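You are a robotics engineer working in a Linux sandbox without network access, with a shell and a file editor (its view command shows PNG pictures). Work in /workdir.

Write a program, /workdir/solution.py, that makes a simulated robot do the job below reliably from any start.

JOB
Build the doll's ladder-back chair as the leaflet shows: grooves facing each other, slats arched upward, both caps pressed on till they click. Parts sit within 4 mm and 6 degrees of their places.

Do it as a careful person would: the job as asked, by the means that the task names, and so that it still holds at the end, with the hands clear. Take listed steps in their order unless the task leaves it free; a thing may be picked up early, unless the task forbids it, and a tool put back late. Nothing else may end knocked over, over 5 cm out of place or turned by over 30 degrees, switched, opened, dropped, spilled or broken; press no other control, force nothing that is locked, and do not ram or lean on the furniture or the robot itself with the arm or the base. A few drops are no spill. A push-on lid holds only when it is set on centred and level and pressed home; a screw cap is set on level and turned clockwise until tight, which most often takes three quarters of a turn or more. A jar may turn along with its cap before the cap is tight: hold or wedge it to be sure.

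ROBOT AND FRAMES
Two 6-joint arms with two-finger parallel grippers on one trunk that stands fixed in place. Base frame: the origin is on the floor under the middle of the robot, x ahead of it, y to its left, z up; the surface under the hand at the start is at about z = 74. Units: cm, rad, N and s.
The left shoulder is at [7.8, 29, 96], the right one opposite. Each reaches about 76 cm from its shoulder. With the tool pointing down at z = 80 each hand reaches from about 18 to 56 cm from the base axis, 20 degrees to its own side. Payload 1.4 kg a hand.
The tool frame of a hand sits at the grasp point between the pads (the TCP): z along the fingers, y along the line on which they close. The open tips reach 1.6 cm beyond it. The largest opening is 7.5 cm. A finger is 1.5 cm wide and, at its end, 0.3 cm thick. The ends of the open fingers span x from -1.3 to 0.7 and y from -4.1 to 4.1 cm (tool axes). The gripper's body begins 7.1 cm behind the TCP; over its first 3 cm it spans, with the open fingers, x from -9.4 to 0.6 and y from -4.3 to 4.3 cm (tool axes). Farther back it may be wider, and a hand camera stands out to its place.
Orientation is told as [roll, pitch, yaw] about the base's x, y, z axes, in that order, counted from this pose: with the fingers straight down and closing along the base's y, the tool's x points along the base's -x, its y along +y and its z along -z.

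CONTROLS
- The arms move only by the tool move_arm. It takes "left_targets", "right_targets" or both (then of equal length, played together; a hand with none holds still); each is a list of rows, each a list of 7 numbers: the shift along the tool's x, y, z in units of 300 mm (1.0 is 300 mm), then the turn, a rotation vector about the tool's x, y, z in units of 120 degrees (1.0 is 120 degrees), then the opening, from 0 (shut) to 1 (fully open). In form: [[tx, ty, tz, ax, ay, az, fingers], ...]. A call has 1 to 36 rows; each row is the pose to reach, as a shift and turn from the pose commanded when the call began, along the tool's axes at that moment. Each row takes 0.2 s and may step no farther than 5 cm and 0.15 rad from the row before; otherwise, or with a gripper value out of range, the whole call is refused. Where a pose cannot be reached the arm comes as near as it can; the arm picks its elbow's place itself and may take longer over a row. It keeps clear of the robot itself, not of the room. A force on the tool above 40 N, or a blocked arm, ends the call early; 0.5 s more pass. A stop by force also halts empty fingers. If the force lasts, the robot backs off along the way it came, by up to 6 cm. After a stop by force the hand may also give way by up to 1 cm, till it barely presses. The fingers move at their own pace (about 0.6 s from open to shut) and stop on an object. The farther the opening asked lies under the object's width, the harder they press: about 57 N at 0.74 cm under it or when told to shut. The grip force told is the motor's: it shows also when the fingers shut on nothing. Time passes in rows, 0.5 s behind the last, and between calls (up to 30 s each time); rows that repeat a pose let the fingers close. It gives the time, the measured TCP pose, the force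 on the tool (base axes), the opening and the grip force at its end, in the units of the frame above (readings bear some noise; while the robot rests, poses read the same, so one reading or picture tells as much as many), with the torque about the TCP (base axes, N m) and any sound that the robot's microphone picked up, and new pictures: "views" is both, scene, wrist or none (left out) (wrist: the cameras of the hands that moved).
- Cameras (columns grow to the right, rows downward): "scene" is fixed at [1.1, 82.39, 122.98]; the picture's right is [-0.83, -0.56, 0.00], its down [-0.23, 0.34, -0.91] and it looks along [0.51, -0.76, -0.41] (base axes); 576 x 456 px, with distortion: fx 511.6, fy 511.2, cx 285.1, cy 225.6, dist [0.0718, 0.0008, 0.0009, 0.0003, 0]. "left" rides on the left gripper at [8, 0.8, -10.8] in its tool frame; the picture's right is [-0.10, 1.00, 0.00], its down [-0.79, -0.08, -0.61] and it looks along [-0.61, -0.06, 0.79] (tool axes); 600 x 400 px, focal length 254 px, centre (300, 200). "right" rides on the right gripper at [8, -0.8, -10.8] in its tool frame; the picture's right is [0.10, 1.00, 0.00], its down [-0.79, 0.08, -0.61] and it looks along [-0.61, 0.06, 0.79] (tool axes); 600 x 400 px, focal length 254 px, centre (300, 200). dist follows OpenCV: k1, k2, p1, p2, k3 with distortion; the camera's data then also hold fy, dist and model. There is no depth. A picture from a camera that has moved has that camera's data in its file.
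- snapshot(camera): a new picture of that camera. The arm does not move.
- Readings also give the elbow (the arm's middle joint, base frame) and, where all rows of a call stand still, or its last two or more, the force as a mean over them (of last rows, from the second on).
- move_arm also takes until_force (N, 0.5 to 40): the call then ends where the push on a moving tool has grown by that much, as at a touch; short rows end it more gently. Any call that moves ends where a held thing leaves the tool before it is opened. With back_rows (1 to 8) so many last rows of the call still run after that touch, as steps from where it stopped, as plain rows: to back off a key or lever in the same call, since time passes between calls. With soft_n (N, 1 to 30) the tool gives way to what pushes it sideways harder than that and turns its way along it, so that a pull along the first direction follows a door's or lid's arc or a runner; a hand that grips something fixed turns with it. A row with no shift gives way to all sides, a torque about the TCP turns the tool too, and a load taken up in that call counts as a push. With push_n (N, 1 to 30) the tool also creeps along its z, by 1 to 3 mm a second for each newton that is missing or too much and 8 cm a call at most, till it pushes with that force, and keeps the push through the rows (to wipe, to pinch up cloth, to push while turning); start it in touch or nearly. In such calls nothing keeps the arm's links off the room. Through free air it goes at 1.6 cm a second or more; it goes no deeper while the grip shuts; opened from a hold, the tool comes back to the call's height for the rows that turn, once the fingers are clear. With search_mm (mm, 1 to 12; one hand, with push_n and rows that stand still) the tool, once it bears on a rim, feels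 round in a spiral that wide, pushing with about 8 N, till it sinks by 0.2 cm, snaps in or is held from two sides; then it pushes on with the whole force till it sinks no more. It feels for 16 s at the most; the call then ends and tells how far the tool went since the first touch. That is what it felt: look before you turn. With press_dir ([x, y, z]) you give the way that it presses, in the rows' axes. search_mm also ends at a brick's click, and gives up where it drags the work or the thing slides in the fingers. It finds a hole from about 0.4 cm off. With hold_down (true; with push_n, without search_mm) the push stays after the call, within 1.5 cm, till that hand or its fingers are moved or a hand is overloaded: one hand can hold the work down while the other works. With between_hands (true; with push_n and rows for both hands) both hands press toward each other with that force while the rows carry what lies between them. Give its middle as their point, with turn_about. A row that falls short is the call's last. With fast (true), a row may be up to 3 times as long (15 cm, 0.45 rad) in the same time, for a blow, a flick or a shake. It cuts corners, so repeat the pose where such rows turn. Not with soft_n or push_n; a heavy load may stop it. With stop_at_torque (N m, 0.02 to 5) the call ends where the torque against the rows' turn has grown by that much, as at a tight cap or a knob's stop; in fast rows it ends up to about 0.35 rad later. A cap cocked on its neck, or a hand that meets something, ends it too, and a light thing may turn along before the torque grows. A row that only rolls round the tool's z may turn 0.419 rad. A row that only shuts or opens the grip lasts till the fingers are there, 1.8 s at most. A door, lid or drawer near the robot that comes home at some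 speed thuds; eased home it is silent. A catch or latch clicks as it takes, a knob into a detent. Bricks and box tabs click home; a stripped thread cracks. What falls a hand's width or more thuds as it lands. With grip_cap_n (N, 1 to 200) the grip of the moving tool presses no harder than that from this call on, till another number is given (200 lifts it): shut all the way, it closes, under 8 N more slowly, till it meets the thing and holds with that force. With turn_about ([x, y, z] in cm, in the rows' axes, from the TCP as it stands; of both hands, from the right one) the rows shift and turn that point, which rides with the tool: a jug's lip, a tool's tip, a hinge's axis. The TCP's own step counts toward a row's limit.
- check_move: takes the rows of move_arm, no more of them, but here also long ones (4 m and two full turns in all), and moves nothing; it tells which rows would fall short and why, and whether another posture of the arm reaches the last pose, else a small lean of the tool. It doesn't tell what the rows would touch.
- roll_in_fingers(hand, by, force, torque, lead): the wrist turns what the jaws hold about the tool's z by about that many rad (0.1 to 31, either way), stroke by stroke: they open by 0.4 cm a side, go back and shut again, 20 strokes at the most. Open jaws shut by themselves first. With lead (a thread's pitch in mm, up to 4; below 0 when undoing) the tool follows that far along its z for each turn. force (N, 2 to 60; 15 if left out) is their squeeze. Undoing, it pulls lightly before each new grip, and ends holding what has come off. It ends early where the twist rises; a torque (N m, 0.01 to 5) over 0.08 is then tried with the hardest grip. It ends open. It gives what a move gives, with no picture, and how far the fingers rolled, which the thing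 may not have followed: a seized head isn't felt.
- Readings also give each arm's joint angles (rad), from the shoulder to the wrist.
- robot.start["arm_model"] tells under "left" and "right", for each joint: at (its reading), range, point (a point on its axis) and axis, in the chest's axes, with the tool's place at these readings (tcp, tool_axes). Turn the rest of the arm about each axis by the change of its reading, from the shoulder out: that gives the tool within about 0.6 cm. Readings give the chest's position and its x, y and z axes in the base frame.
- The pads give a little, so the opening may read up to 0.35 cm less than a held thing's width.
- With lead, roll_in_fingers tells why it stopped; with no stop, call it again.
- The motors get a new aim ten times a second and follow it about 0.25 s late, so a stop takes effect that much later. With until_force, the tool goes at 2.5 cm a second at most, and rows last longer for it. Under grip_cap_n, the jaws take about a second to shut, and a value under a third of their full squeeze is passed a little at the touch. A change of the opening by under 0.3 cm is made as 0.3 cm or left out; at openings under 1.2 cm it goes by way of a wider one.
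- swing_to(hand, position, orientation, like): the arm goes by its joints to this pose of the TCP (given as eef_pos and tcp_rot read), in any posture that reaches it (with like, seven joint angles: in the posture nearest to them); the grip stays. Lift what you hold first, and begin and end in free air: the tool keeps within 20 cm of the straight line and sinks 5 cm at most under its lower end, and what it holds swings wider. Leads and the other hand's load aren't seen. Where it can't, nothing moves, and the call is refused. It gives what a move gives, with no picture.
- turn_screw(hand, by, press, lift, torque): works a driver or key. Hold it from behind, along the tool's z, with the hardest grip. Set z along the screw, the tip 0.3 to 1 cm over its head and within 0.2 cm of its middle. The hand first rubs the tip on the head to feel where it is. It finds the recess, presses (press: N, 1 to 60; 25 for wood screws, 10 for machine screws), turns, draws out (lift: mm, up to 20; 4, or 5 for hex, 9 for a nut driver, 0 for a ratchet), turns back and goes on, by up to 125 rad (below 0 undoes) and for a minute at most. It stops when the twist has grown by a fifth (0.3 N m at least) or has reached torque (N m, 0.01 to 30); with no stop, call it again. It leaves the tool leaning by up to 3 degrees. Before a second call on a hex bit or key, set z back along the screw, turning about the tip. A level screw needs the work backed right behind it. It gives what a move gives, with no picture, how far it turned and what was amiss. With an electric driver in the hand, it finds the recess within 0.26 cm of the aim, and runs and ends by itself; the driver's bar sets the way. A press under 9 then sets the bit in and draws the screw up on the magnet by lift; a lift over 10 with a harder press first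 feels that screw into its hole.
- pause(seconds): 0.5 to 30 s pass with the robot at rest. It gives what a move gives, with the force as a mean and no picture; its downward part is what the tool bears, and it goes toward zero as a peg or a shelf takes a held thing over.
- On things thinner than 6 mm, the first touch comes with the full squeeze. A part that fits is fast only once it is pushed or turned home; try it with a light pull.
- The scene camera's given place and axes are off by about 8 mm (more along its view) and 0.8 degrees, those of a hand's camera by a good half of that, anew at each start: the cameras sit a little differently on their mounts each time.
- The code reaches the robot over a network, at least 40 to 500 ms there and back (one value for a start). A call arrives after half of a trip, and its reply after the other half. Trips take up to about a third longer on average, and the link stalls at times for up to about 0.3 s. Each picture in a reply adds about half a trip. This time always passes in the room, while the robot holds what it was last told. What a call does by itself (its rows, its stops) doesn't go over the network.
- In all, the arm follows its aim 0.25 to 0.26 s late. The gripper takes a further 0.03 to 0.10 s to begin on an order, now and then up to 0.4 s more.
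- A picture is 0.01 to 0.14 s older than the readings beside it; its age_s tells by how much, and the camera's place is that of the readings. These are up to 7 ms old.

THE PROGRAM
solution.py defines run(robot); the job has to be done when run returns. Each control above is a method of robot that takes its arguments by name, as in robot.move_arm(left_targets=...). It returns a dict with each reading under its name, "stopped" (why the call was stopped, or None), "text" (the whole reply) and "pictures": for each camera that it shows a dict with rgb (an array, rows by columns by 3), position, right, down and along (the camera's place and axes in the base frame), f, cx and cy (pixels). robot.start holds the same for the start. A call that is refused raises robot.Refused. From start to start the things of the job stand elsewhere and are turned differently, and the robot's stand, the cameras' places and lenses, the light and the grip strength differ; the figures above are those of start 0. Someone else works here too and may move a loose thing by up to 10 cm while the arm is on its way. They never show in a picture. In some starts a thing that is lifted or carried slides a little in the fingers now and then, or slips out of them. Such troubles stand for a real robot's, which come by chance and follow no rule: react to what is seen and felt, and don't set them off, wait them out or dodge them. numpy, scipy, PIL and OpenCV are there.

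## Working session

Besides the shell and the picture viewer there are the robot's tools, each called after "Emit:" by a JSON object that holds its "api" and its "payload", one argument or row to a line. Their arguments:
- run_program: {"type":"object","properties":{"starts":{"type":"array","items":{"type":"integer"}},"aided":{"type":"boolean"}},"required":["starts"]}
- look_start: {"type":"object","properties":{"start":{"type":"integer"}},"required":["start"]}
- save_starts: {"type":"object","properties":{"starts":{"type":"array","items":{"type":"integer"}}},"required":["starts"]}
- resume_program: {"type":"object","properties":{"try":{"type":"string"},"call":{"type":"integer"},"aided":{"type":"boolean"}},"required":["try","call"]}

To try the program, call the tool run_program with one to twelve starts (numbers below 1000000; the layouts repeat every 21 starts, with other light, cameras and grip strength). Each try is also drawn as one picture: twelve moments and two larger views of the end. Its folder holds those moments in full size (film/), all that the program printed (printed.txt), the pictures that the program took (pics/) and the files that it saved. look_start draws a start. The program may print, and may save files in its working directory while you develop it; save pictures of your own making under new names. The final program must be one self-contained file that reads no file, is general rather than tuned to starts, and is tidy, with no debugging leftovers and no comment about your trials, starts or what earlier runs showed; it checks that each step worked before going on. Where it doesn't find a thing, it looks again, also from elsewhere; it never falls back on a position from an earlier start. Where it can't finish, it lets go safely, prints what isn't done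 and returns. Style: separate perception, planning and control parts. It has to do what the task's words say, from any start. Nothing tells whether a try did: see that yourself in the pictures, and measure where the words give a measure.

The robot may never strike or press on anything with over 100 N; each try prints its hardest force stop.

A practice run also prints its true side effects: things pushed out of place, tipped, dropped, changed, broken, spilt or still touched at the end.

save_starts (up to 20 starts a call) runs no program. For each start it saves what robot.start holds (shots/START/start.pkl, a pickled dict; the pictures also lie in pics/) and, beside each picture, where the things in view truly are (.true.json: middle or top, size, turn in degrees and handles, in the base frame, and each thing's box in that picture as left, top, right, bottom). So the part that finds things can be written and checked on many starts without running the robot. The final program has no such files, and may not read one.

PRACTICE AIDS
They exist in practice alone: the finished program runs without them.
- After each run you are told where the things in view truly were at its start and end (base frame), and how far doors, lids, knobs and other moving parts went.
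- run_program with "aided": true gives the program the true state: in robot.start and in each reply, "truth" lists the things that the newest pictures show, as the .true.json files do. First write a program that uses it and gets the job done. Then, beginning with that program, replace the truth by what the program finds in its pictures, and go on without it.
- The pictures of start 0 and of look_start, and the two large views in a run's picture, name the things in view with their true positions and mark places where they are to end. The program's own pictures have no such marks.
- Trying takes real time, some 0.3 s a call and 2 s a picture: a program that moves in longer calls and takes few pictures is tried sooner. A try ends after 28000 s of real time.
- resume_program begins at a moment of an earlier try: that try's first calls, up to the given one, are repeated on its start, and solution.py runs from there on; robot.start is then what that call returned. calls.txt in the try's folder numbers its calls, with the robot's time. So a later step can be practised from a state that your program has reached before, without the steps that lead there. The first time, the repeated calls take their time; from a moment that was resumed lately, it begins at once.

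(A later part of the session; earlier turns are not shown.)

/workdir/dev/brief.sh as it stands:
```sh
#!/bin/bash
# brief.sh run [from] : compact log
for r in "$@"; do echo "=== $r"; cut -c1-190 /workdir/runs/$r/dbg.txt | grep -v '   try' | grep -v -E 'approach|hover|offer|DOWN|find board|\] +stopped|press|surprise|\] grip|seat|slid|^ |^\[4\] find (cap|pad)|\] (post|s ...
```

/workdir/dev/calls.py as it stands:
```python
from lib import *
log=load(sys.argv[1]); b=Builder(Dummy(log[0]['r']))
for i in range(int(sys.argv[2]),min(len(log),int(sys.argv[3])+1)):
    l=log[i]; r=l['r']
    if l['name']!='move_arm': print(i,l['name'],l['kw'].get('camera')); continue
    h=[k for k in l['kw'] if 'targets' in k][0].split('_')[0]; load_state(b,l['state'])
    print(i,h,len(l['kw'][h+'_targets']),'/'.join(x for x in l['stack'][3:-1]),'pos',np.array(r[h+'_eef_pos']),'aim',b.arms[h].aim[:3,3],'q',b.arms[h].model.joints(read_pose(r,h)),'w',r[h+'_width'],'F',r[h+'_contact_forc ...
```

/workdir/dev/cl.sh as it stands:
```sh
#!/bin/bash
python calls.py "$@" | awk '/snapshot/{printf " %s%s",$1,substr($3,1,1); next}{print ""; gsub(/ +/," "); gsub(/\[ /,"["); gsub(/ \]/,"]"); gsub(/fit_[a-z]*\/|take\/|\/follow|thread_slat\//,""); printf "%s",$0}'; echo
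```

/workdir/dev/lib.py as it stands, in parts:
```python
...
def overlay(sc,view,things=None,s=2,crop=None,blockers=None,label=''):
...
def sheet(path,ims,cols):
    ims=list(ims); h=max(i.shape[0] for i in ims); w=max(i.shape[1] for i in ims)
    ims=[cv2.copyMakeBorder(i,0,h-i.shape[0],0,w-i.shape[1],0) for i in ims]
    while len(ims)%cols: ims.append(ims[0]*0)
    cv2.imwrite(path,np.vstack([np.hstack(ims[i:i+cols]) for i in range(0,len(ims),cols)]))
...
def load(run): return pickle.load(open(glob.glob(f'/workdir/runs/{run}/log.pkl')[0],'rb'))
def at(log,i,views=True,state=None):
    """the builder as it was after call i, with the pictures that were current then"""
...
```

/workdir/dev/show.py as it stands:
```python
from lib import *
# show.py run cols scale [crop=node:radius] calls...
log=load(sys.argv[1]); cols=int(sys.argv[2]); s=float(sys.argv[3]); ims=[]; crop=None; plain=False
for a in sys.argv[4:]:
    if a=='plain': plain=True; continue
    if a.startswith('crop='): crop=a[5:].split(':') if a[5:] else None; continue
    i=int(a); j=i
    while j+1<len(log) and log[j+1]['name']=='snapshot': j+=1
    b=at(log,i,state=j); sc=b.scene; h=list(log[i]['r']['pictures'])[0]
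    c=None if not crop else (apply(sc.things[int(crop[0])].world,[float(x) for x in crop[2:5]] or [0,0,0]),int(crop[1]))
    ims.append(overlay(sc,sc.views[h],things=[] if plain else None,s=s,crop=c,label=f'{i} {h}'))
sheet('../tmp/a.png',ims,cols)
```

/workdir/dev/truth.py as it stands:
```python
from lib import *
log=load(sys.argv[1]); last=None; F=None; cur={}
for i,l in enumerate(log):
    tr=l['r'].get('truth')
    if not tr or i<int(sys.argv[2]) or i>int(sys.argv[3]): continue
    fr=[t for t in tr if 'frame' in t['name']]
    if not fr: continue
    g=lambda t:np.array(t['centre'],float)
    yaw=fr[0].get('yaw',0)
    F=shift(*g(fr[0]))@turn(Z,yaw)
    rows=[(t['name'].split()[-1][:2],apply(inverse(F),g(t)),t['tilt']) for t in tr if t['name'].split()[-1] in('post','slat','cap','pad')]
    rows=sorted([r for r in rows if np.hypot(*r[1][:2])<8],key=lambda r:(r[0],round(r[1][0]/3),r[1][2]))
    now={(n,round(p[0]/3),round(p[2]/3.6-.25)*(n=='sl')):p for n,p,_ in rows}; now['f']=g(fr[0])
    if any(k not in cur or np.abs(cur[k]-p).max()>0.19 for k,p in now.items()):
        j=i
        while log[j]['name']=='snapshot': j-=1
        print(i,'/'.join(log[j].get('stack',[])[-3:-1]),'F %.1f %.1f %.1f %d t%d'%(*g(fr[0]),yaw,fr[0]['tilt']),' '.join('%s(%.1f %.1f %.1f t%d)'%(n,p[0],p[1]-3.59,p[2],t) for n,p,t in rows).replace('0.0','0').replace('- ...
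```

Emit:
{"api": "run_program", "payload": {
  "starts": [33,34,35,36,37,38,39,40,41,43,44,45],
  "aided": true
}}

```text
start 33: the program ran to its end; ended at 848 s after 428 calls; force stops 0; side effects: none; picture: runs/018_start33/film.png
truly, at the start (base frame, cm): doll chair frame middle [55.2, -1.4, 78.2], turned 25.0 degrees; grooved post middle [52.5, 26.4, 82.6], turned -170.0 degrees; grooved post middle [53.8, -26.0, 82.6], turned 166.0 degrees; arched slat middle [37.8, 35.0, 76.6], turned -80.0 degrees; arched slat middle [44.7, 36.2, 76.6], turned -80.0 degrees; arched slat middle [51.5, 37.4, 76.6], turned -80.0 degrees; seat pad middle [45.9, -32.4, 75.7], turned -2.0 degrees; post cap middle [47.9, 23.4, 76.0], turned -14.0 degrees; post cap middle [49.0, -13.1, 75.2], turned -82.0 degrees; parts board middle [45.5, 31.3, 75.3], turned -80.0 degrees; parts board middle [46.6, -30.5, 75.3], turned -104.0 degrees
truly, at the end (base frame, cm): doll chair frame middle [37.5, 1.8, 78.2], turned -72.0 degrees; grooved post middle [42.2, -1.1, 88.4], turned 108.0 degrees; grooved post middle [39.6, 6.9, 88.4], turned -72.0 degrees; arched slat middle [40.9, 2.8, 93.5], turned -72.0 degrees; arched slat middle [40.9, 2.8, 89.9], turned -72.0 degrees; arched slat middle [40.9, 2.9, 86.3], turned 108.0 degrees; seat pad middle [36.7, 1.5, 82.8], turned 108.0 degrees; post cap middle [39.6, 6.9, 96.7], turned -47.0 degrees; post cap middle [42.2, -1.1, 96.7], turned -82.0 degrees; parts board middle [45.4, 31.3, 75.3], turned -80.0 degrees; parts board middle [46.5, -30.4, 75.3], turned -103.0 degrees
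The chair is built.
calls 429 pics 191 wall 1481 cpu 235

start 34: the program ran to its end; ended at 939 s after 437 calls; force stops 0; side effects: none; picture: runs/018_start34/film.png
truly, at the start (base frame, cm): doll chair frame middle [53.4, 2.5, 78.2], turned 70.0 degrees; grooved post middle [52.9, 29.2, 82.6], turned -177.0 degrees; grooved post middle [51.9, -17.0, 82.6], turned -175.0 degrees; arched slat middle [39.4, 39.6, 76.6], turned -87.0 degrees; arched slat middle [46.4, 39.9, 76.6], turned -87.0 degrees; arched slat middle [53.4, 40.3, 76.6], turned -87.0 degrees; seat pad middle [43.1, -29.9, 75.7], turned 176.0 degrees; post cap middle [32.4, 31.2, 75.2], turned -69.0 degrees; post cap middle [52.6, -23.8, 76.0], turned -100.0 degrees; parts board middle [46.4, -23.5, 75.3], turned -85.0 degrees; parts board middle [46.6, 34.9, 75.3], turned -87.0 degrees
truly, at the end (base frame, cm): doll chair frame middle [37.0, -0.6, 78.2], turned -76.0 degrees; grooved post middle [41.4, -3.8, 88.4], turned 104.0 degrees; grooved post middle [39.5, 4.4, 88.4], turned -76.0 degrees; arched slat middle [40.4, 0.3, 93.5], turned 103.0 degrees; arched slat middle [40.4, 0.3, 89.9], turned 103.0 degrees; arched slat middle [40.4, 0.3, 86.3], turned 104.0 degrees; seat pad middle [36.2, -0.7, 82.8], turned -77.0 degrees; post cap middle [39.5, 4.4, 96.7], turned -46.0 degrees; post cap middle [41.4, -3.8, 96.7], turned -64.0 degrees; parts board middle [46.4, -23.5, 75.3], turned -85.0 degrees; parts board middle [46.4, 34.9, 75.3], turned -87.0 degrees
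The chair is built.
calls 438 pics 218 wall 1578 cpu 196

start 35: the program ran to its end; ended at 777 s after 400 calls; force stops 0; side effects: none; picture: runs/018_start35/film.png
truly, at the start (base frame, cm): doll chair frame middle [54.0, 0.2, 78.2], turned 53.0 degrees; grooved post middle [51.4, 23.6, 82.6], turned 172.0 degrees; grooved post middle [54.2, -26.8, 82.6], turned -177.0 degrees; arched slat middle [40.1, 36.3, 76.6], turned -98.0 degrees; arched slat middle [47.0, 35.3, 76.6], turned -98.0 degrees; arched slat middle [54.0, 34.3, 76.6], turned -98.0 degrees; seat pad middle [43.9, -32.9, 75.7], turned -14.0 degrees; post cap middle [51.2, 13.7, 75.2], turned -146.0 degrees; post cap middle [41.0, -25.0, 76.0], turned -164.0 degrees; parts board middle [46.3, 30.4, 75.3], turned -98.0 degrees; parts board middle [48.5, -33.1, 75.3], turned -87.0 degrees
truly, at the end (base frame, cm): doll chair frame middle [36.5, 0.0, 78.2], turned -70.0 degrees; grooved post middle [41.3, -2.7, 88.4], turned 110.0 degrees; grooved post middle [38.5, 5.2, 88.4], turned -71.0 degrees; arched slat middle [39.9, 1.2, 93.5], turned 110.0 degrees; arched slat middle [39.9, 1.2, 89.9], turned 109.0 degrees; arched slat middle [39.9, 1.3, 86.3], turned 110.0 degrees; seat pad middle [35.8, -0.2, 82.8], turned 110.0 degrees; post cap middle [38.5, 5.2, 96.7], turned -155.0 degrees; post cap middle [41.3, -2.7, 96.7], turned -139.0 degrees; parts board middle [46.1, 30.4, 75.3], turned -98.0 degrees; parts board middle [48.5, -33.1, 75.3], turned -87.0 degrees
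The chair is built.
calls 401 pics 189 wall 1392 cpu 199

start 36: the program ran to its end; ended at 751 s after 345 calls; force stops 0; side effects: none; picture: runs/018_start36/film.png
truly, at the start (base frame, cm): doll chair frame middle [50.1, 1.2, 78.2], turned -86.0 degrees; grooved post middle [45.7, 33.4, 82.6], turned 174.0 degrees; grooved post middle [48.4, -17.6, 82.6], turned -179.0 degrees; arched slat middle [33.8, 45.6, 76.6], turned -96.0 degrees; arched slat middle [40.8, 44.9, 76.6], turned -96.0 degrees; arched slat middle [47.7, 44.3, 76.6], turned -96.0 degrees; seat pad middle [39.4, -24.1, 75.7], turned -162.0 degrees; post cap middle [51.1, 49.6, 76.0], turned 165.0 degrees; post cap middle [26.3, -8.9, 75.2], turned 92.0 degrees; parts board middle [40.3, 40.0, 75.3], turned -96.0 degrees; parts board middle [42.5, -23.7, 75.3], turned -89.0 degrees
truly, at the end (base frame, cm): doll chair frame middle [36.4, 0.7, 78.2], turned -73.0 degrees; grooved post middle [41.1, -2.2, 88.4], turned 107.0 degrees; grooved post middle [38.6, 5.8, 88.4], turned -73.0 degrees; arched slat middle [39.9, 1.7, 93.5], turned 107.0 degrees; arched slat middle [39.9, 1.7, 89.9], turned 107.0 degrees; arched slat middle [39.9, 1.8, 86.3], turned 107.0 degrees; seat pad middle [39.3, -24.1, 75.7], turned -162.0 degrees; post cap middle [50.9, 49.5, 76.0], turned 164.0 degrees; post cap middle [41.1, -2.2, 96.7], turned 54.0 degrees; parts board middle [42.4, -23.7, 75.3], turned -89.0 degrees; parts board middle [40.1, 40.0, 75.3], turned -96.0 degrees
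Setback: the frame has slipped out.
Setback: no hand can take the cap as it lies.
Setback: no hand can take the cap as it lies.
Setback: no hand can take the cap as it lies.
Setback: no hand can take the cap as it lies.
Setback: no hand can take the cap as it lies.
Setback: no hand can take the cap as it lies.
Setback: no hand can take the cap as it lies.
Setback: no hand can take the cap as it lies.
Setback: no hand can take the cap as it lies.
Setback: no hand can take the cap as it lies.
Not done: cap, pad.
calls 346 pics 161 wall 1498 cpu 292

start 37: the program ran to its end; ended at 864 s after 464 calls; force stops 0; side effects: none; picture: runs/018_start37/film.png
truly, at the start (base frame, cm): doll chair frame middle [54.3, 7.6, 78.2], turned -61.0 degrees; grooved post middle [49.0, 36.0, 82.6], turned -175.0 degrees; grooved post middle [51.9, -10.2, 82.6], turned -165.0 degrees; arched slat middle [35.0, 45.8, 76.6], turned -85.0 degrees; arched slat middle [42.0, 46.5, 76.6], turned -85.0 degrees; arched slat middle [49.0, 47.1, 76.6], turned -85.0 degrees; seat pad middle [46.3, -25.7, 75.7], turned -65.0 degrees; post cap middle [52.9, 48.7, 76.0], turned -115.0 degrees; post cap middle [46.2, -8.2, 76.0], turned -152.0 degrees; parts board middle [42.5, 41.5, 75.3], turned -85.0 degrees; parts board middle [47.6, -17.5, 75.3], turned -75.0 degrees
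truly, at the end (base frame, cm): doll chair frame middle [36.1, 1.0, 78.2], turned -73.0 degrees; grooved post middle [40.8, -2.0, 88.4], turned 107.0 degrees; grooved post middle [38.3, 6.0, 88.4], turned -73.0 degrees; arched slat middle [39.5, 2.0, 93.5], turned 107.0 degrees; arched slat middle [39.5, 2.0, 89.9], turned 107.0 degrees; arched slat middle [39.5, 2.0, 86.3], turned 107.0 degrees; seat pad middle [35.4, 0.8, 82.8], turned 107.0 degrees; post cap middle [38.3, 6.0, 96.7], turned -172.0 degrees; post cap middle [40.8, -2.0, 96.7], turned -154.0 degrees; parts board middle [47.5, -17.5, 75.3], turned -75.0 degrees; parts board middle [42.3, 41.5, 75.3], turned -85.0 degrees
The chair is built.
calls 465 pics 227 wall 1558 cpu 220

start 38: the program ran to its end; ended at 1069 s after 481 calls; force stops 0; side effects: none; picture: runs/018_start38/film.png
truly, at the start (base frame, cm): doll chair frame middle [53.8, 1.7, 78.2], turned -146.0 degrees; grooved post middle [53.3, 33.2, 82.6], turned -164.0 degrees; grooved post middle [52.1, -19.4, 82.6], turned -171.0 degrees; arched slat middle [37.8, 40.1, 76.6], turned -74.0 degrees; arched slat middle [44.5, 42.1, 76.6], turned -74.0 degrees; arched slat middle [51.2, 44.0, 76.6], turned -74.0 degrees; seat pad middle [46.3, -31.1, 75.7], turned -175.0 degrees; post cap middle [50.1, 36.3, 76.0], turned 42.0 degrees; post cap middle [51.3, -9.5, 75.2], turned -37.0 degrees; parts board middle [45.9, 37.3, 75.3], turned -74.0 degrees; parts board middle [47.1, -26.3, 75.3], turned -81.0 degrees
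truly, at the end (base frame, cm): doll chair frame middle [38.1, 2.1, 78.2], turned -72.0 degrees; grooved post middle [42.8, -0.8, 88.4], turned 108.0 degrees; grooved post middle [40.2, 7.2, 88.4], turned -72.0 degrees; arched slat middle [30.7, -20.7, 74.6], turned -59.0 degrees; arched slat middle [41.5, 3.1, 89.9], turned 108.0 degrees; arched slat middle [41.5, 3.2, 86.3], turned 108.0 degrees; seat pad middle [37.4, 1.8, 82.8], turned -72.0 degrees; post cap middle [40.2, 7.2, 96.7], turned 20.0 degrees; post cap middle [42.8, -0.8, 96.7], turned -6.0 degrees; parts board middle [47.0, -26.3, 75.3], turned -81.0 degrees; parts board middle [45.8, 37.2, 75.3], turned -74.0 degrees
Setback: the cap is not on its pin.
The chair is built.
calls 482 pics 223 wall 1940 cpu 451

start 39: the program ran to its end; ended at 895 s after 433 calls; force stops 0; side effects: none; picture: runs/018_start39/film.png
truly, at the start (base frame, cm): doll chair frame middle [53.7, 10.1, 78.2], turned -151.0 degrees; grooved post middle [60.0, 28.2, 82.6], turned -170.0 degrees; grooved post middle [56.3, -19.0, 82.6], turned 170.0 degrees; arched slat middle [45.3, 36.8, 76.6], turned -80.0 degrees; arched slat middle [52.2, 38.0, 76.6], turned -80.0 degrees; arched slat middle [59.1, 39.3, 76.6], turned -80.0 degrees; seat pad middle [50.1, -34.1, 75.7], turned 129.0 degrees; post cap middle [43.4, 22.0, 76.0], turned 154.0 degrees; post cap middle [49.1, -16.8, 76.0], turned 4.0 degrees; parts board middle [49.3, -23.8, 75.3], turned -100.0 degrees; parts board middle [53.1, 33.1, 75.3], turned -80.0 degrees
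truly, at the end (base frame, cm): doll chair frame middle [36.3, 1.5, 78.2], turned -74.0 degrees; grooved post middle [40.9, -1.6, 88.4], turned 106.0 degrees; grooved post middle [38.6, 6.5, 88.4], turned -74.0 degrees; arched slat middle [39.8, 2.5, 93.5], turned -74.0 degrees; arched slat middle [39.8, 2.5, 89.9], turned -74.0 degrees; arched slat middle [39.8, 2.5, 86.3], turned -74.0 degrees; seat pad middle [35.6, 1.3, 82.8], turned -74.0 degrees; post cap middle [38.6, 6.5, 96.7], turned 125.0 degrees; post cap middle [40.9, -1.6, 96.7], turned 29.0 degrees; parts board middle [49.2, -23.8, 75.3], turned -100.0 degrees; parts board middle [53.0, 33.1, 75.3], turned -80.0 degrees
The chair is built.
calls 434 pics 219 wall 1571 cpu 214

start 40: the program ran to its end; ended at 1216 s after 702 calls; force stops 0; side effects: none; picture: runs/018_start40/film.png
truly, at the start (base frame, cm): doll chair frame middle [50.8, -2.5, 78.2], turned -15.0 degrees; grooved post middle [49.9, 20.5, 82.6], turned -172.0 degrees; grooved post middle [48.2, -24.6, 82.6], turned -178.0 degrees; arched slat middle [35.4, 29.5, 76.6], turned -82.0 degrees; arched slat middle [42.3, 30.5, 76.6], turned -82.0 degrees; arched slat middle [49.3, 31.5, 76.6], turned -82.0 degrees; seat pad middle [37.8, -36.8, 75.7], turned -117.0 degrees; post cap middle [33.4, 23.1, 76.0], turned -101.0 degrees; post cap middle [41.7, -19.2, 76.0], turned -169.0 degrees; parts board middle [42.4, -30.8, 75.3], turned -88.0 degrees; parts board middle [43.1, 25.5, 75.3], turned -82.0 degrees
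truly, at the end (base frame, cm): doll chair frame middle [38.1, -0.6, 78.2], turned -61.0 degrees; grooved post middle [43.3, -2.5, 88.4], turned 119.0 degrees; grooved post middle [39.2, 4.8, 88.4], turned -62.0 degrees; arched slat middle [41.3, 1.1, 93.5], turned -60.0 degrees; arched slat middle [41.3, 1.1, 89.9], turned -60.0 degrees; arched slat middle [41.3, 1.2, 86.3], turned -61.0 degrees; seat pad middle [37.7, -36.8, 75.7], turned -117.0 degrees; post cap middle [39.2, 4.8, 96.7], turned -99.0 degrees; post cap middle [41.5, -19.2, 76.0], turned -169.0 degrees; parts board middle [42.3, -30.8, 75.3], turned -88.0 degrees; parts board middle [42.9, 25.5, 75.3], turned -82.0 degrees
Setback: the cap has yet to be pressed home.
Setback: the cap has yet to be pressed home.
Setback: the cap has yet to be pressed home.
Setback: stopped in row 6 (left hand): the arm was blocked (hand on something outside); the commanded pose is now the measured one.
Setback: the cap has yet to be pressed home.
Setback: stopped in row 5 (left hand): the arm was blocked; the commanded pose is now the measured one.
Setback: the cap has yet to be pressed home.
Setback: the cap has yet to be pressed home.
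Setback: the cap has yet to be pressed home.
Setback: the cap has yet to be pressed home.
Not done: cap, cap, pad.
calls 703 pics 357 wall 2005 cpu 261

start 41: the program ran to its end; ended at 999 s after 501 calls; force stops 0; side effects: none; picture: runs/018_start41/film.png
truly, at the start (base frame, cm): doll chair frame middle [49.9, 9.8, 78.2], turned 96.0 degrees; grooved post middle [54.5, 32.1, 82.6], turned -169.0 degrees; grooved post middle [50.8, -14.0, 82.6], turned 175.0 degrees; arched slat middle [39.7, 40.6, 76.6], turned -79.0 degrees; arched slat middle [46.6, 41.8, 76.6], turned -79.0 degrees; arched slat middle [53.4, 43.1, 76.6], turned -79.0 degrees; seat pad middle [46.4, -20.6, 75.7], turned 26.0 degrees; post cap middle [38.6, 47.3, 76.0], turned -171.0 degrees; post cap middle [33.2, -11.6, 76.0], turned -171.0 degrees; parts board middle [44.3, -19.5, 75.3], turned -95.0 degrees; parts board middle [47.5, 36.9, 75.3], turned -79.0 degrees
truly, at the end (base frame, cm): doll chair frame middle [36.3, 2.2, 78.2], turned -72.0 degrees; grooved post middle [41.0, -0.6, 88.4], turned 108.0 degrees; grooved post middle [38.4, 7.3, 88.4], turned -71.0 degrees; arched slat middle [39.7, 3.3, 93.5], turned 108.0 degrees; arched slat middle [39.7, 3.3, 89.9], turned 108.0 degrees; arched slat middle [39.7, 3.4, 86.3], turned 108.0 degrees; seat pad middle [35.6, 2.0, 82.8], turned 109.0 degrees; post cap middle [38.4, 7.3, 96.7], turned 65.0 degrees; post cap middle [41.0, -0.6, 96.7], turned 131.0 degrees; parts board middle [44.1, -19.5, 75.3], turned -94.0 degrees; parts board middle [47.4, 36.9, 75.3], turned -79.0 degrees
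Setback: the frame has slipped out.
Setback: the post does not go in.
The chair is built.
calls 502 pics 249 wall 1684 cpu 222

start 43: the program ran to its end; ended at 1025 s after 496 calls; force stops 0; side effects: none; picture: runs/018_start43/film.png
truly, at the start (base frame, cm): doll chair frame middle [55.8, -8.5, 78.2], turned 169.0 degrees; grooved post middle [58.6, 20.3, 82.6], turned -168.0 degrees; grooved post middle [54.5, -28.4, 82.6], turned 173.0 degrees; arched slat middle [43.6, 28.4, 76.6], turned -78.0 degrees; arched slat middle [50.5, 29.8, 76.6], turned -78.0 degrees; arched slat middle [57.3, 31.3, 76.6], turned -78.0 degrees; seat pad middle [46.8, -33.4, 75.7], turned 7.0 degrees; post cap middle [48.8, 22.1, 76.0], turned -105.0 degrees; post cap middle [37.7, -41.0, 76.0], turned -172.0 degrees; parts board middle [47.8, -33.6, 75.3], turned -97.0 degrees; parts board middle [51.5, 24.9, 75.3], turned -78.0 degrees
truly, at the end (base frame, cm): doll chair frame middle [35.0, 0.2, 78.2], turned -74.0 degrees; grooved post middle [39.6, -2.8, 88.4], turned 106.0 degrees; grooved post middle [37.2, 5.2, 88.4], turned -73.0 degrees; arched slat middle [38.4, 1.2, 93.5], turned -74.0 degrees; arched slat middle [38.4, 1.2, 89.9], turned -74.0 degrees; arched slat middle [38.4, 1.2, 86.3], turned -74.0 degrees; seat pad middle [34.2, 0.0, 82.8], turned 106.0 degrees; post cap middle [37.2, 5.2, 96.7], turned -116.0 degrees; post cap middle [39.6, -2.8, 96.7], turned -110.0 degrees; parts board middle [47.8, -33.5, 75.3], turned -97.0 degrees; parts board middle [51.3, 24.9, 75.3], turned -78.0 degrees
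The chair is built.
calls 497 pics 255 wall 1737 cpu 247

start 44: the program ran to its end; ended at 1256 s after 673 calls; force stops 1, the hardest at 40 N; side effects: none; picture: runs/018_start44/film.png
truly, at the start (base frame, cm): doll chair frame middle [54.8, -4.0, 78.2], turned -132.0 degrees; grooved post middle [55.6, 25.7, 82.6], turned -175.0 degrees; grooved post middle [57.4, -22.3, 82.6], turned 176.0 degrees; arched slat middle [41.8, 35.6, 76.6], turned -85.0 degrees; arched slat middle [48.8, 36.2, 76.6], turned -85.0 degrees; arched slat middle [55.7, 36.7, 76.6], turned -85.0 degrees; seat pad middle [53.2, -37.1, 75.7], turned 151.0 degrees; post cap middle [43.8, 42.2, 76.0], turned 157.0 degrees; post cap middle [42.7, -28.7, 76.0], turned 58.0 degrees; parts board middle [49.2, 31.2, 75.3], turned -85.0 degrees; parts board middle [51.0, -27.9, 75.3], turned -94.0 degrees
truly, at the end (base frame, cm): doll chair frame middle [37.5, 2.1, 78.2], turned -76.0 degrees; grooved post middle [41.9, -1.2, 88.4], turned 104.0 degrees; grooved post middle [39.9, 7.0, 88.4], turned -76.0 degrees; arched slat middle [40.9, 3.0, 93.5], turned 104.0 degrees; arched slat middle [40.9, 2.9, 89.9], turned 104.0 degrees; arched slat middle [40.9, 3.0, 86.3], turned 104.0 degrees; seat pad middle [36.7, 1.9, 82.8], turned -76.0 degrees; post cap middle [39.9, 7.0, 96.7], turned -165.0 degrees; post cap middle [41.9, -1.2, 96.7], turned 74.0 degrees; parts board middle [49.1, 31.2, 75.3], turned -86.0 degrees; parts board middle [50.9, -27.9, 75.3], turned -94.0 degrees
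Setback: the cap is not where it was.
Setback: stopped in row 12 (left hand): the force on the tool passed its limit at 40 N (the readings are from after the stop); the commanded pose is now the measured one.
The chair is built.
calls 674 pics 337 wall 2068 cpu 315

start 45: the program ran to its end; ended at 975 s after 486 calls; force stops 0; side effects: none; picture: runs/018_start45/film.png
truly, at the start (base frame, cm): doll chair frame middle [57.1, 4.9, 78.2], turned 105.0 degrees; grooved post middle [51.6, 31.4, 82.6], turned -171.0 degrees; grooved post middle [54.7, -13.9, 82.6], turned 176.0 degrees; arched slat middle [37.0, 40.2, 76.6], turned -81.0 degrees; arched slat middle [43.9, 41.3, 76.6], turned -81.0 degrees; arched slat middle [50.8, 42.5, 76.6], turned -81.0 degrees; seat pad middle [43.1, -26.8, 75.7], turned 120.0 degrees; post cap middle [29.2, 46.8, 74.9], turned 91.0 degrees; post cap middle [42.4, -9.1, 76.0], turned 174.0 degrees; parts board middle [48.3, -19.5, 75.3], turned -94.0 degrees; parts board middle [44.7, 36.4, 75.3], turned -81.0 degrees
truly, at the end (base frame, cm): doll chair frame middle [36.6, 2.3, 78.2], turned -69.0 degrees; grooved post middle [41.4, -0.4, 88.4], turned 111.0 degrees; grooved post middle [38.5, 7.5, 88.4], turned -69.0 degrees; arched slat middle [40.0, 3.6, 93.5], turned 111.0 degrees; arched slat middle [40.0, 3.5, 89.9], turned 111.0 degrees; arched slat middle [40.0, 3.5, 86.3], turned 111.0 degrees; seat pad middle [35.9, 2.0, 82.8], turned -69.0 degrees; post cap middle [38.5, 7.5, 96.7], turned 165.0 degrees; post cap middle [41.4, -0.4, 96.7], turned -149.0 degrees; parts board middle [44.6, 36.4, 75.3], turned -81.0 degrees; parts board middle [48.2, -19.5, 75.3], turned -94.0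 degrees
Setback: the cap has yet to be pressed home.
Setback: the right hand is not where it should be.
The chair is built.
calls 487 pics 220 wall 1661 cpu 239
```

```bash
cd /workdir/dev; export OMP_NUM_THREADS=1 OPENBLAS_NUM_THREADS=1; cat ../tmp/o1.txt; ./brief.sh 018_start38 | grep -v -E 'view|gauge' | tail -48; python truth.py 018_start38 200 490 | sed -E 's/ (po)\([^)]*\)//g' | cut -c1-200 | tail -22
```

```text
Setback: the post has slipped out.
Setback: the cap has yet to be pressed home.
Setback: the cap has yet to be pressed home.
Setback: the cap has yet to be pressed home.
Setback: the cap has yet to be pressed home.
Setback: the cap has yet to be pressed home.
Setback: the cap has yet to be pressed home.
Setback: the cap has yet to be pressed home.
Setback: the cap has yet to be pressed home.
Setback: the cap has yet to be pressed home.
Setback: the cap has yet to be pressed home.
Not done: cap, cap, pad.
3:drop3 cpu 335 calls 361 pics 341 in chair: 6 snapped 1
[4] shove left [ 4.43 -1.55  9.68] 74.85 [37.  1.]
[60] sits post 0.04 0.97 False
[94] sits post 0.05 2.03 False
[136] sits slat 0.31 1.91 0.29
[136] poke right [  0.     1.03   4.96 104.09 104.09 -37.89]
[150] sits slat 0.14 1.06 0.34
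[225] sits slat 0.12 0.29 0.28
[276] sits slat 0.09 1.55 0.32
[311]     heard: snap
[359] astray ['cap', 'slat', 'frame', 'slat', 'post', 'post']
[360]     heard: snap
[366] astray ['cap', 'slat', 'frame', 'slat', 'cap', 'slat', 'post']
[366] TROUBLE the cap is not on its pin
[372] astray ['cap', 'slat', 'frame', 'slat', 'slat']
[372] find frame False [36.11  1.08 78.25] -48.16 0.0
[377] find frame True [32.24 -6.51 78.25] -121.47 0.0
[377] shove right [ 0.55 -3.97  9.72] 50.4 [37.  1.]
[381] astray ['slat']
[392] astray ['slat']
[408] astray ['slat']
[408] astray ['slat']
[411] astray ['slat']
[414] astray ['slat']
[417] astray ['slat']
[420] astray ['slat']
[420] pull 0.65 [ 0.07 -0.01 -0.21] 0.15
[423] astray ['slat']
[423] pull 0.9 [ 0.08 -0.02 -0.19] 0.14
[426] astray ['slat']
[426] pull 1.15 [ 0.07 -0.02 -0.19] 0.15
[430] astray ['slat']
[435] sits pad 0.37 6.09 False
[435] nudge [0. 1. 0.] 0.31 6.4 right [   0.41   -1.31    9.29 -157.77   -3.85   20.77]
[439] astray ['slat']
[441] astray ['slat']
[443] astray ['slat', 'pad']
[455] sits pad 0.39 6.22 False
[455] nudge [0. 1. 0.] 0.38 6.65 right [   0.41   -1.24    9.29 -157.77   -3.85   20.77]
[459] astray ['slat']
[461] astray ['slat']
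[463] astray ['slat', 'pad']
[475] sits pad 0.04 0.39 False
[479] sits post 0.06 1.56 False
[479] sits post 0.07 0.27 False
[479] sits slat 0.08 1.9 0.32
[479] sits slat 0.09 1.59 0.31
[479] sits slat 0.17 0.4 0.29
[479] sits pad 0.04 0.96 False
379 follow/_play F 32.0 -6.7 78.2 -121 t0 ca(-4.2 0.1 18.5 t0) ca(4.2 0 18.5 t0) sl(-0.1 0 8.1 t0) sl(0 0 11.7 t0)
385 grip/_play F 32.2 -6.7 78.3 -121 t0 ca(-4.2 0.1 18.4 t0) ca(4.3 0 18.4 t0) sl(0.1 0 8.0 t0) sl(0.1 0 11.6 t0)
386 glide/_play F 31.4 -7.4 79.3 -121 t2 ca(-4.8 0.4 18.2 t2) ca(3.5 0.3 18.5 t2) sl(-0.2 0.1 8.0 t2) sl(-0.4 0.1 11.5 t2)
387 follow/_play F 36.5 0.4 79.4 -72 t1 ca(-4.2 0.3 18.4 t1) ca(4.2 0.3 18.4 t1) sl(0 0.1 8.0 t1) sl(0 0.1 11.6 t1)
388 settle/_play F 36.6 0.6 78.6 -71 t0 ca(-4.2 0.2 18.5 t0) ca(4.1 0.2 18.5 t0) sl(0 0 8.0 t1) sl(0 0.1 11.6 t1)
389 glide/_play F 36.9 0.9 78.3 -72 t0 ca(-4.0 -0.1 18.5 t0) ca(4.3 0 18.5 t0) sl(0 0 8.1 t0) sl(0.1 0 11.7 t0)
390 open/_play F 36.9 0.9 78.2 -72 t0 ca(-4.2 0 18.5 t0) ca(4.2 0 18.5 t0) sl(0 0 8.1 t0) sl(0 0 11.7 t0)
402 follow/_play F 36.9 0.9 78.2 -72 t0 ca(-4.2 0 18.5 t0) ca(4.2 0 18.5 t0) pa(0.2 -4.9 8.6 t16) sl(0 0 8.1 t0) sl(0 0 11.7 t0)
405 follow/_play F 36.9 0.9 78.2 -72 t0 ca(-4.2 0 18.5 t0) ca(4.2 0 18.5 t0) pa(0 -4.6 8.5 t15) sl(0 0 8.1 t0) sl(0 0 11.7 t0)
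406 settle/_play F 36.9 0.9 78.2 -72 t0 ca(-4.2 0 18.5 t0) ca(4.2 0 18.5 t0) pa(-0.2 -4.5 7.9 t15) sl(0 0 8.1 t0) sl(0 0 11.7 t0)
409 settle/_play F 36.9 0.9 78.2 -72 t0 ca(-4.2 0 18.5 t0) ca(4.2 0 18.5 t0) pa(-0.1 -4.6 6.7 t15) sl(0 0 8.1 t0) sl(0 0 11.7 t0)
412 settle/_play F 36.9 0.9 78.2 -72 t0 ca(-4.2 0 18.5 t0) ca(4.2 0 18.5 t0) pa(0 -4.4 6.1 t15) sl(0 0 8.1 t0) sl(0 0 11.7 t0)
415 follow/_play F 36.9 0.9 78.2 -72 t0 ca(-4.2 0 18.5 t0) ca(4.2 0 18.5 t0) pa(0.1 -4.5 5.6 t15) sl(0 0 8.1 t0) sl(0 0 11.7 t0)
427 open/_play F 36.8 0.8 78.2 -72 t0 ca(-4.2 0.1 18.5 t0) ca(4.2 0 18.5 t0) pa(0 -4.1 4.9 t7) sl(0 0.1 8.1 t0) sl(0 0.1 11.7 t0)
440 settle/_play F 36.9 0.9 78.2 -71 t0 ca(-4.2 0.1 18.5 t0) ca(4.2 0 18.5 t0) pa(0 -3.9 5.3 t3) sl(0 0 8.1 t0) sl(0 0 11.7 t0)
442 settle/_play F 36.9 0.9 78.2 -71 t0 ca(-4.2 0.1 18.5 t0) ca(4.2 0 18.5 t0) pa(-0.1 -3.8 5.5 t6) sl(0 0 8.1 t0) sl(0 0.1 11.7 t0)
444 glide/_play F 37.8 1.7 78.3 -71 t0 ca(-4.2 0.4 18.4 t2) ca(4.2 0.4 18.4 t2) pa(-0.1 -3.7 5.8 t15) sl(0 0.1 8.0 t2) sl(0 0.2 11.6 t2)
445 glide/_play F 37.8 1.8 78.2 -72 t0 ca(-4.2 0 18.5 t0) ca(4.2 0 18.5 t0) pa(0 -3.7 5.8 t14) sl(0 0 8.1 t0) sl(0 0 11.7 t0)
446 glide/_play F 38.1 2.0 78.3 -72 t0 ca(-4.3 0.2 18.4 t1) ca(4.1 0.2 18.4 t1) pa(-0.2 -3.6 5.8 t15) sl(-0.1 0.1 8.0 t1) sl(0 0.2 11.6 t1)
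447 glide/_play F 38.1 2.0 78.2 -72 t0 ca(-4.3 0 18.5 t0) ca(4.1 0 18.5 t0) pa(-0.2 -3.7 5.8 t13) sl(-0.1 0 8.1 t0) sl(0 0 11.7 t0)
448 glide/_play F 38.1 2.0 78.2 -72 t0 ca(-4.3 0 18.5 t0) ca(4.1 0 18.5 t0) pa(-0.1 -4.1 4.9 t7) sl(-0.1 0 8.1 t0) sl(0 0 11.7 t0)
465 glide/_play F 38.1 2.0 78.2 -72 t0 ca(-4.3 0 18.5 t0) ca(4.1 0 18.5 t0) pa(-0.1 -4.4 4.6 t0) sl(-0.1 0 8.1 t0) sl(0 0 11.7 t0)
```

```bash
cd /workdir/dev; export OMP_NUM_THREADS=1 OPENBLAS_NUM_THREADS=1; grep -E '^\[(3[0-6][0-9])\]' ../runs/018_start38/dbg.txt | grep -v -E 'approach|gauge|view' | cut -c1-130; python truth.py 018_start38 335 372 | sed -E 's/ (po)\([^)]*\)//g' | cut -c1-200; ./cl.sh 018_start38 345 364 | cut -c1-170
```

```text
[301] DOWN [ 0.07 -0.04 -0.4 ] [0.6 0.4 0.4] caL62
[304] press 4 [-0.03  0.04 14.95] [-0.4  0.9  3.9] 0.94 0.96 0.41
[307] press 9 [-0.01  0.04 14.94] [-0.2  0.4  7.8] 0.9 0.92 0.42
[310] press 13 [-0.    0.04 14.91] [ 0.4  0.8 12.2] 0.41 0.62 0.39
[311]     heard: snap
[316] cap left [ -0.37  -0.13   2.03 -26.96 152.91   5.98] 0.0
[324] grip 1.69 [-0.02  0.    0.49]
[334] offer [ 0.17 -0.05  1.46] [   0.49   -0.01    1.82   27.21 -153.79   -5.74] frR67 poR69 poR75 slR66 slR69 slR69 frL81 poL80 
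[337] offer [-0.01 -0.05  1.02] frR68 poR68 poR73 slR65 slR68 slR71 frL81 poL79 poL79 slL79 slL76 slL74 caL75 caL86 caR72
[340] hover [-0.04 -0.    0.42] [ 0.01  0.48 -0.01] slR65
[343] surprise 6 [('cap', np.float64(0.34), np.float64(0.61))]
[343] DOWN [ 0.28  0.18 -0.75] [ 1.3 -0.9  0.2] caR60
[346] surprise 6 [('cap', np.float64(0.21), np.float64(0.56))]
[346] press 4 [ 0.68  0.41 12.89] [-1.   0.5  1.9] 2.46 0.35 0.32
[349] surprise 3 [('cap', np.float64(0.18), np.float64(0.5))]
[349] press 9 [-0.59 -0.36 12.29] [ 2.5 -1.2  3.2] 3.99 2.06 1.2
[352] surprise 6 [('cap', np.float64(0.46), np.float64(0.64))]
[352] press 13 [ 0.53 -0.33 12.77] [-0.1  0.5  0.1] 11.94 1.47 0.64
[356] surprise 3 [('frame', np.float64(0.47), np.float64(0.61))]
[356] surprise 3 [('cap', np.float64(0.43), np.float64(0.6))]
[356] press 16 [ 0.51  0.77 12.33] [0.3 1.7 7.3] 7.56 1.97 2.24
[359] surprise 3 [('slat', np.float64(0.42), np.float64(0.56))]
[359] astray ['cap', 'slat', 'frame', 'slat', 'post', 'post'] frR21 poR11 poR09 slR19 slR18 slR11 poL32 slL34 slL38 caL23 slL25 sl
[359] press 19 [10.89  6.3  15.49] [ 2.1  2.8 10.3] 27.03 2.48 2.74
[360]     heard: snap
[366] astray ['cap', 'slat', 'frame', 'slat', 'cap', 'slat', 'post'] frR18 poR53 poR24 slR19 slR23 slR19 caR20 poR53 boR62 boL79 p
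[366] TROUBLE the cap is not on its pin
335 settle/_play F 35.9 0.3 78.2 -73 t0 ca(-4.1 0 20.4 t1) ca(4.2 0 18.5 t0) sl(-0.1 0 8.1 t0) sl(0.1 0 11.7 t0) sl(0.1 0 15.3 t0)
338 settle/_play F 35.9 0.3 78.2 -73 t0 ca(-4.2 0 19.8 t1) ca(4.2 0 18.5 t0) sl(-0.1 0 8.1 t0) sl(0.1 0 11.7 t0) sl(0.1 0 15.3 t0)
341 follow/_play F 35.9 0.3 78.2 -73 t0 ca(-4.1 0 18.9 t1) ca(4.2 0 18.5 t0) sl(-0.1 0 8.1 t0) sl(0.1 0 11.7 t0) sl(0.1 0 15.3 t0)
344 press/_play F 35.9 0.3 78.2 -73 t0 ca(-4.2 -0.1 18.7 t7) ca(4.2 0 18.5 t0) sl(-0.1 0 8.1 t1) sl(0 0 11.7 t1) sl(0 0 15.3 t1)
347 press/_play F 36.0 0.7 78.4 -69 t1 ca(-4.8 -0.7 18.5 t8) ca(3.8 -0.1 18.5 t1) sl(-0.3 -0.2 8.0 t2) sl(-0.2 -0.3 11.6 t2) sl(-0.3 -0.4 15.2 t2)
350 press/_play F 35.9 0.8 78.2 -66 t0 ca(-4.3 -0.4 18.8 t10) ca(4.2 0 18.5 t0) sl(-0.1 -0.1 8.1 t1) sl(0 -0.1 11.7 t1) sl(0 -0.2 15.3 t1)
353 press/_play F 36.0 0.8 78.3 -66 t1 ca(-3.4 0.9 18.6 t18) ca(4.7 0.3 18.5 t2) sl(0.1 0.2 8.1 t2) sl(0.3 0.3 11.7 t2) sl(0.5 0.5 15.3 t2)
354 press/_play F 36.5 1.0 78.8 -67 t7 ca(-2.6 2.5 18.1 t18) sl(0.5 1.0 7.7 t8) sl(0.8 1.5 11.3 t7) sl(1.2 2.0 14.8 t8)
357 press/_play F 39.1 1.1 80.4 -86 t24 sl(1.7 2.9 6.2 t27)
360 press/_play F 37.2 1.5 78.8 -83 t8 ca(-3.1 3.1 17.7 t15) sl(0.3 1.3 7.6 t10) sl(0.6 1.9 11.1 t9) sl(0.8 2.5 14.6 t11)
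362 press/_play F 32.8 0.2 80.2 -82 t11 sl(0.5 1.5 7.3 t13) sl(0.9 2.2 10.8 t13) sl(1.2 2.9 14.3 t13)
363 open/_play F 31.9 0.8 78.2 -86 t0 ca(-4.3 0 18.5 t0) ca(4.2 0 18.5 t0) sl(0 0 8.1 t0) sl(0 0 11.7 t0)
 345l 346r
347 left 8 press_cap/press/_play pos [37.19 6.78 97.51] aim [35.91 7.56 96.79] q [-0.66 0.37 1.15 -1.79 0.06 0.04] w 1.69 F [2.5, -1.2, 3.2]  348l 349r
350 left 10 press_cap/press/_play pos [37.39 6.6 97.56] aim [36.92 6.93 96.81] q [-0.66 0.43 1.07 -1.72 0.07 0.1] w 1.69 F [-0.1, 0.5, 0.1]  351l 352r
353 left 36 press_cap/press/_play pos [39.04 6.17 97.72] aim [39.21 6.14 96.39] q [-0.64 0.71 0.63 -1.39 0.07 0.12] w 1.69 F [-0.9, 0.8, 2.6] 
354 left 18 press_cap/press/_play pos [41.3 5.96 97.65] aim [41.87 4.67 95.33] q [-0.62 0.84 0.4 -1.3 0.09 0.13] w 1.69 F [0.3, 1.7, 7.3]  355l 356r
357 left 33 press_cap/press/_play pos [49.69 1.59 99.93] aim [46.72 1.45 94.92] q [-0.59 0.98 0.05 -1.48 0.06 0.05] w 1.69 F [2.1, 2.8, 10.3]  358l 359r
360 left 36 press_cap/press/_play pos [43.42 5.53 97.04] aim [40.47 3.92 92.01] q [-0.57 0.84 0.41 -1.39 0.07 0.31] w 1.69 F [1.6, 5.0, 17.8] 
361 left 2 press_cap/press/_play pos [43.27 5.58 97.07] aim [40.27 4. 91.94] q [-0.57 0.83 0.43 -1.4 0.07 0.31] w 1.69 F [2.9, 3.4, 19.6] 
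362 left 21 press_cap/press/_play pos [39.62 4.94 98.87] aim [39.35 4.78 99.72] q [-0.61 0.73 0.54 -1.36 0.02 0.36] w 1.69 F [-0.5, -0.1, -1.8] 
363 left 2 let_go/open/_play pos [39.57 4.97 99.22] aim [39.35 4.78 99.72] q [-0.61 0.71 0.56 -1.38 0.02 0.36] w 3.7 F [1.4, -0.7, -0.3] 
364 left 6 withdraw/glide/_play pos [46.14 0.28 105.53] aim [46.01 0.32 104.43] q [-0.61 0.86 0.05 -1.42 0.03 0.36] w 3.7 F [-0.9, 1.0, -0.3] 
```

```bash
cd /workdir/dev; export OMP_NUM_THREADS=1 OPENBLAS_NUM_THREADS=1; grep -E '^\[(3[34][0-9])\]' ../runs/018_start38/dbg.txt | grep -E 'view|gauge'; python show.py 018_start38 4 3.5 crop=3:48:0:0:15 339 342 345 348 340 343 346 349
```

```text
[330] view right 29.9 far 26 off 4 seat 1.0
```

View /workdir/tmp/a.png

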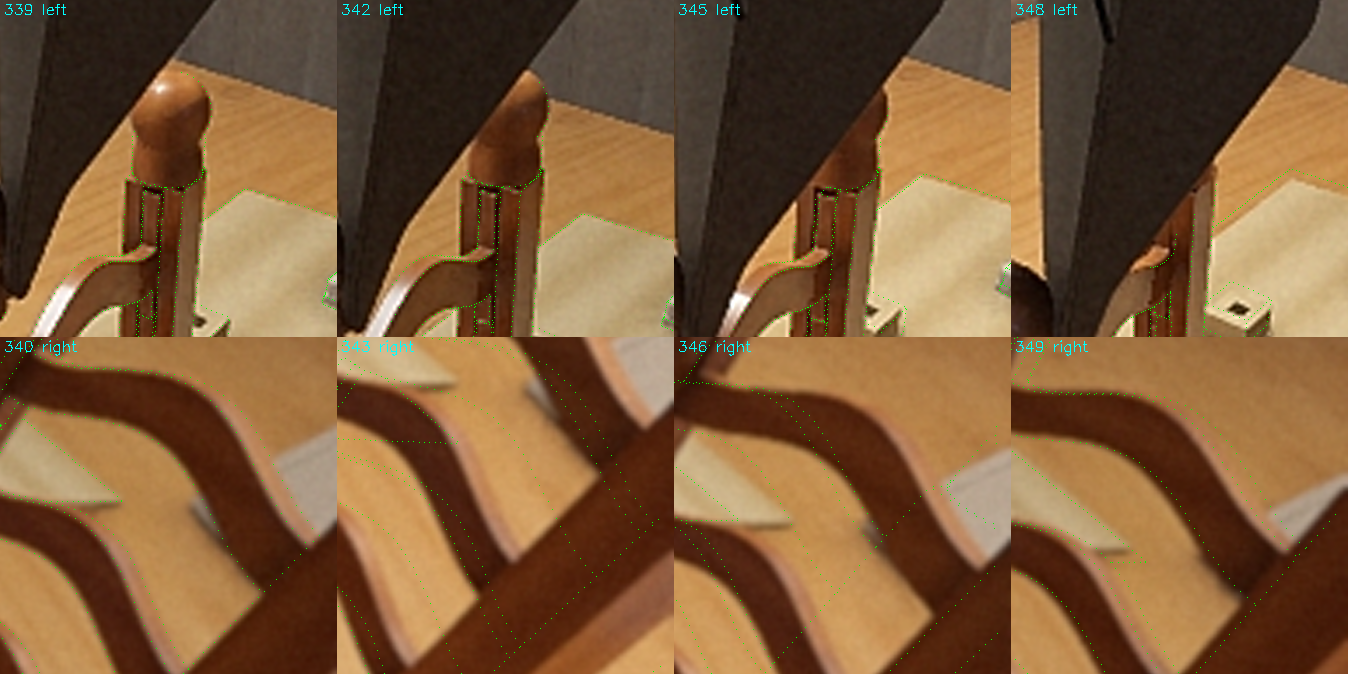

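```bash
cd /workdir/dev; export OMP_NUM_THREADS=1 OPENBLAS_NUM_THREADS=1; cat > s18.py <<'EOF'
from lib import *
# s18.py run thing radius scale calls : prediction (state before the update) over the picture
log=load(sys.argv[1]); k=int(sys.argv[2]); ims=[]
for i in map(int,sys.argv[6:]):
    j=i
    while log[j]['name']=='snapshot': j-=1
    b=at(log,i,state=j); sc=b.scene; h=list(log[i]['r']['pictures'])[0]
    ims.append(overlay(sc,sc.views[h],s=float(sys.argv[4]),crop=(sc.things[k].centre,int(sys.argv[3])),label=f'{i} {h}'))
sheet('../tmp/a.png',ims,int(sys.argv[5]))
EOF
python s18.py 018_start38 8 48 3.5 4 336 339 342 345 337 340 343 346; python - <<'EOF'
from lib import *
log=load('018_start38'); b=at(log,340); print([ (c.held,c.centre) for c in b.scene.caps])
EOF
```

```text
[(False, array([40.88, -2.6 , 96.83])), (True, array([38.38,  5.48, 98.09]))]
```

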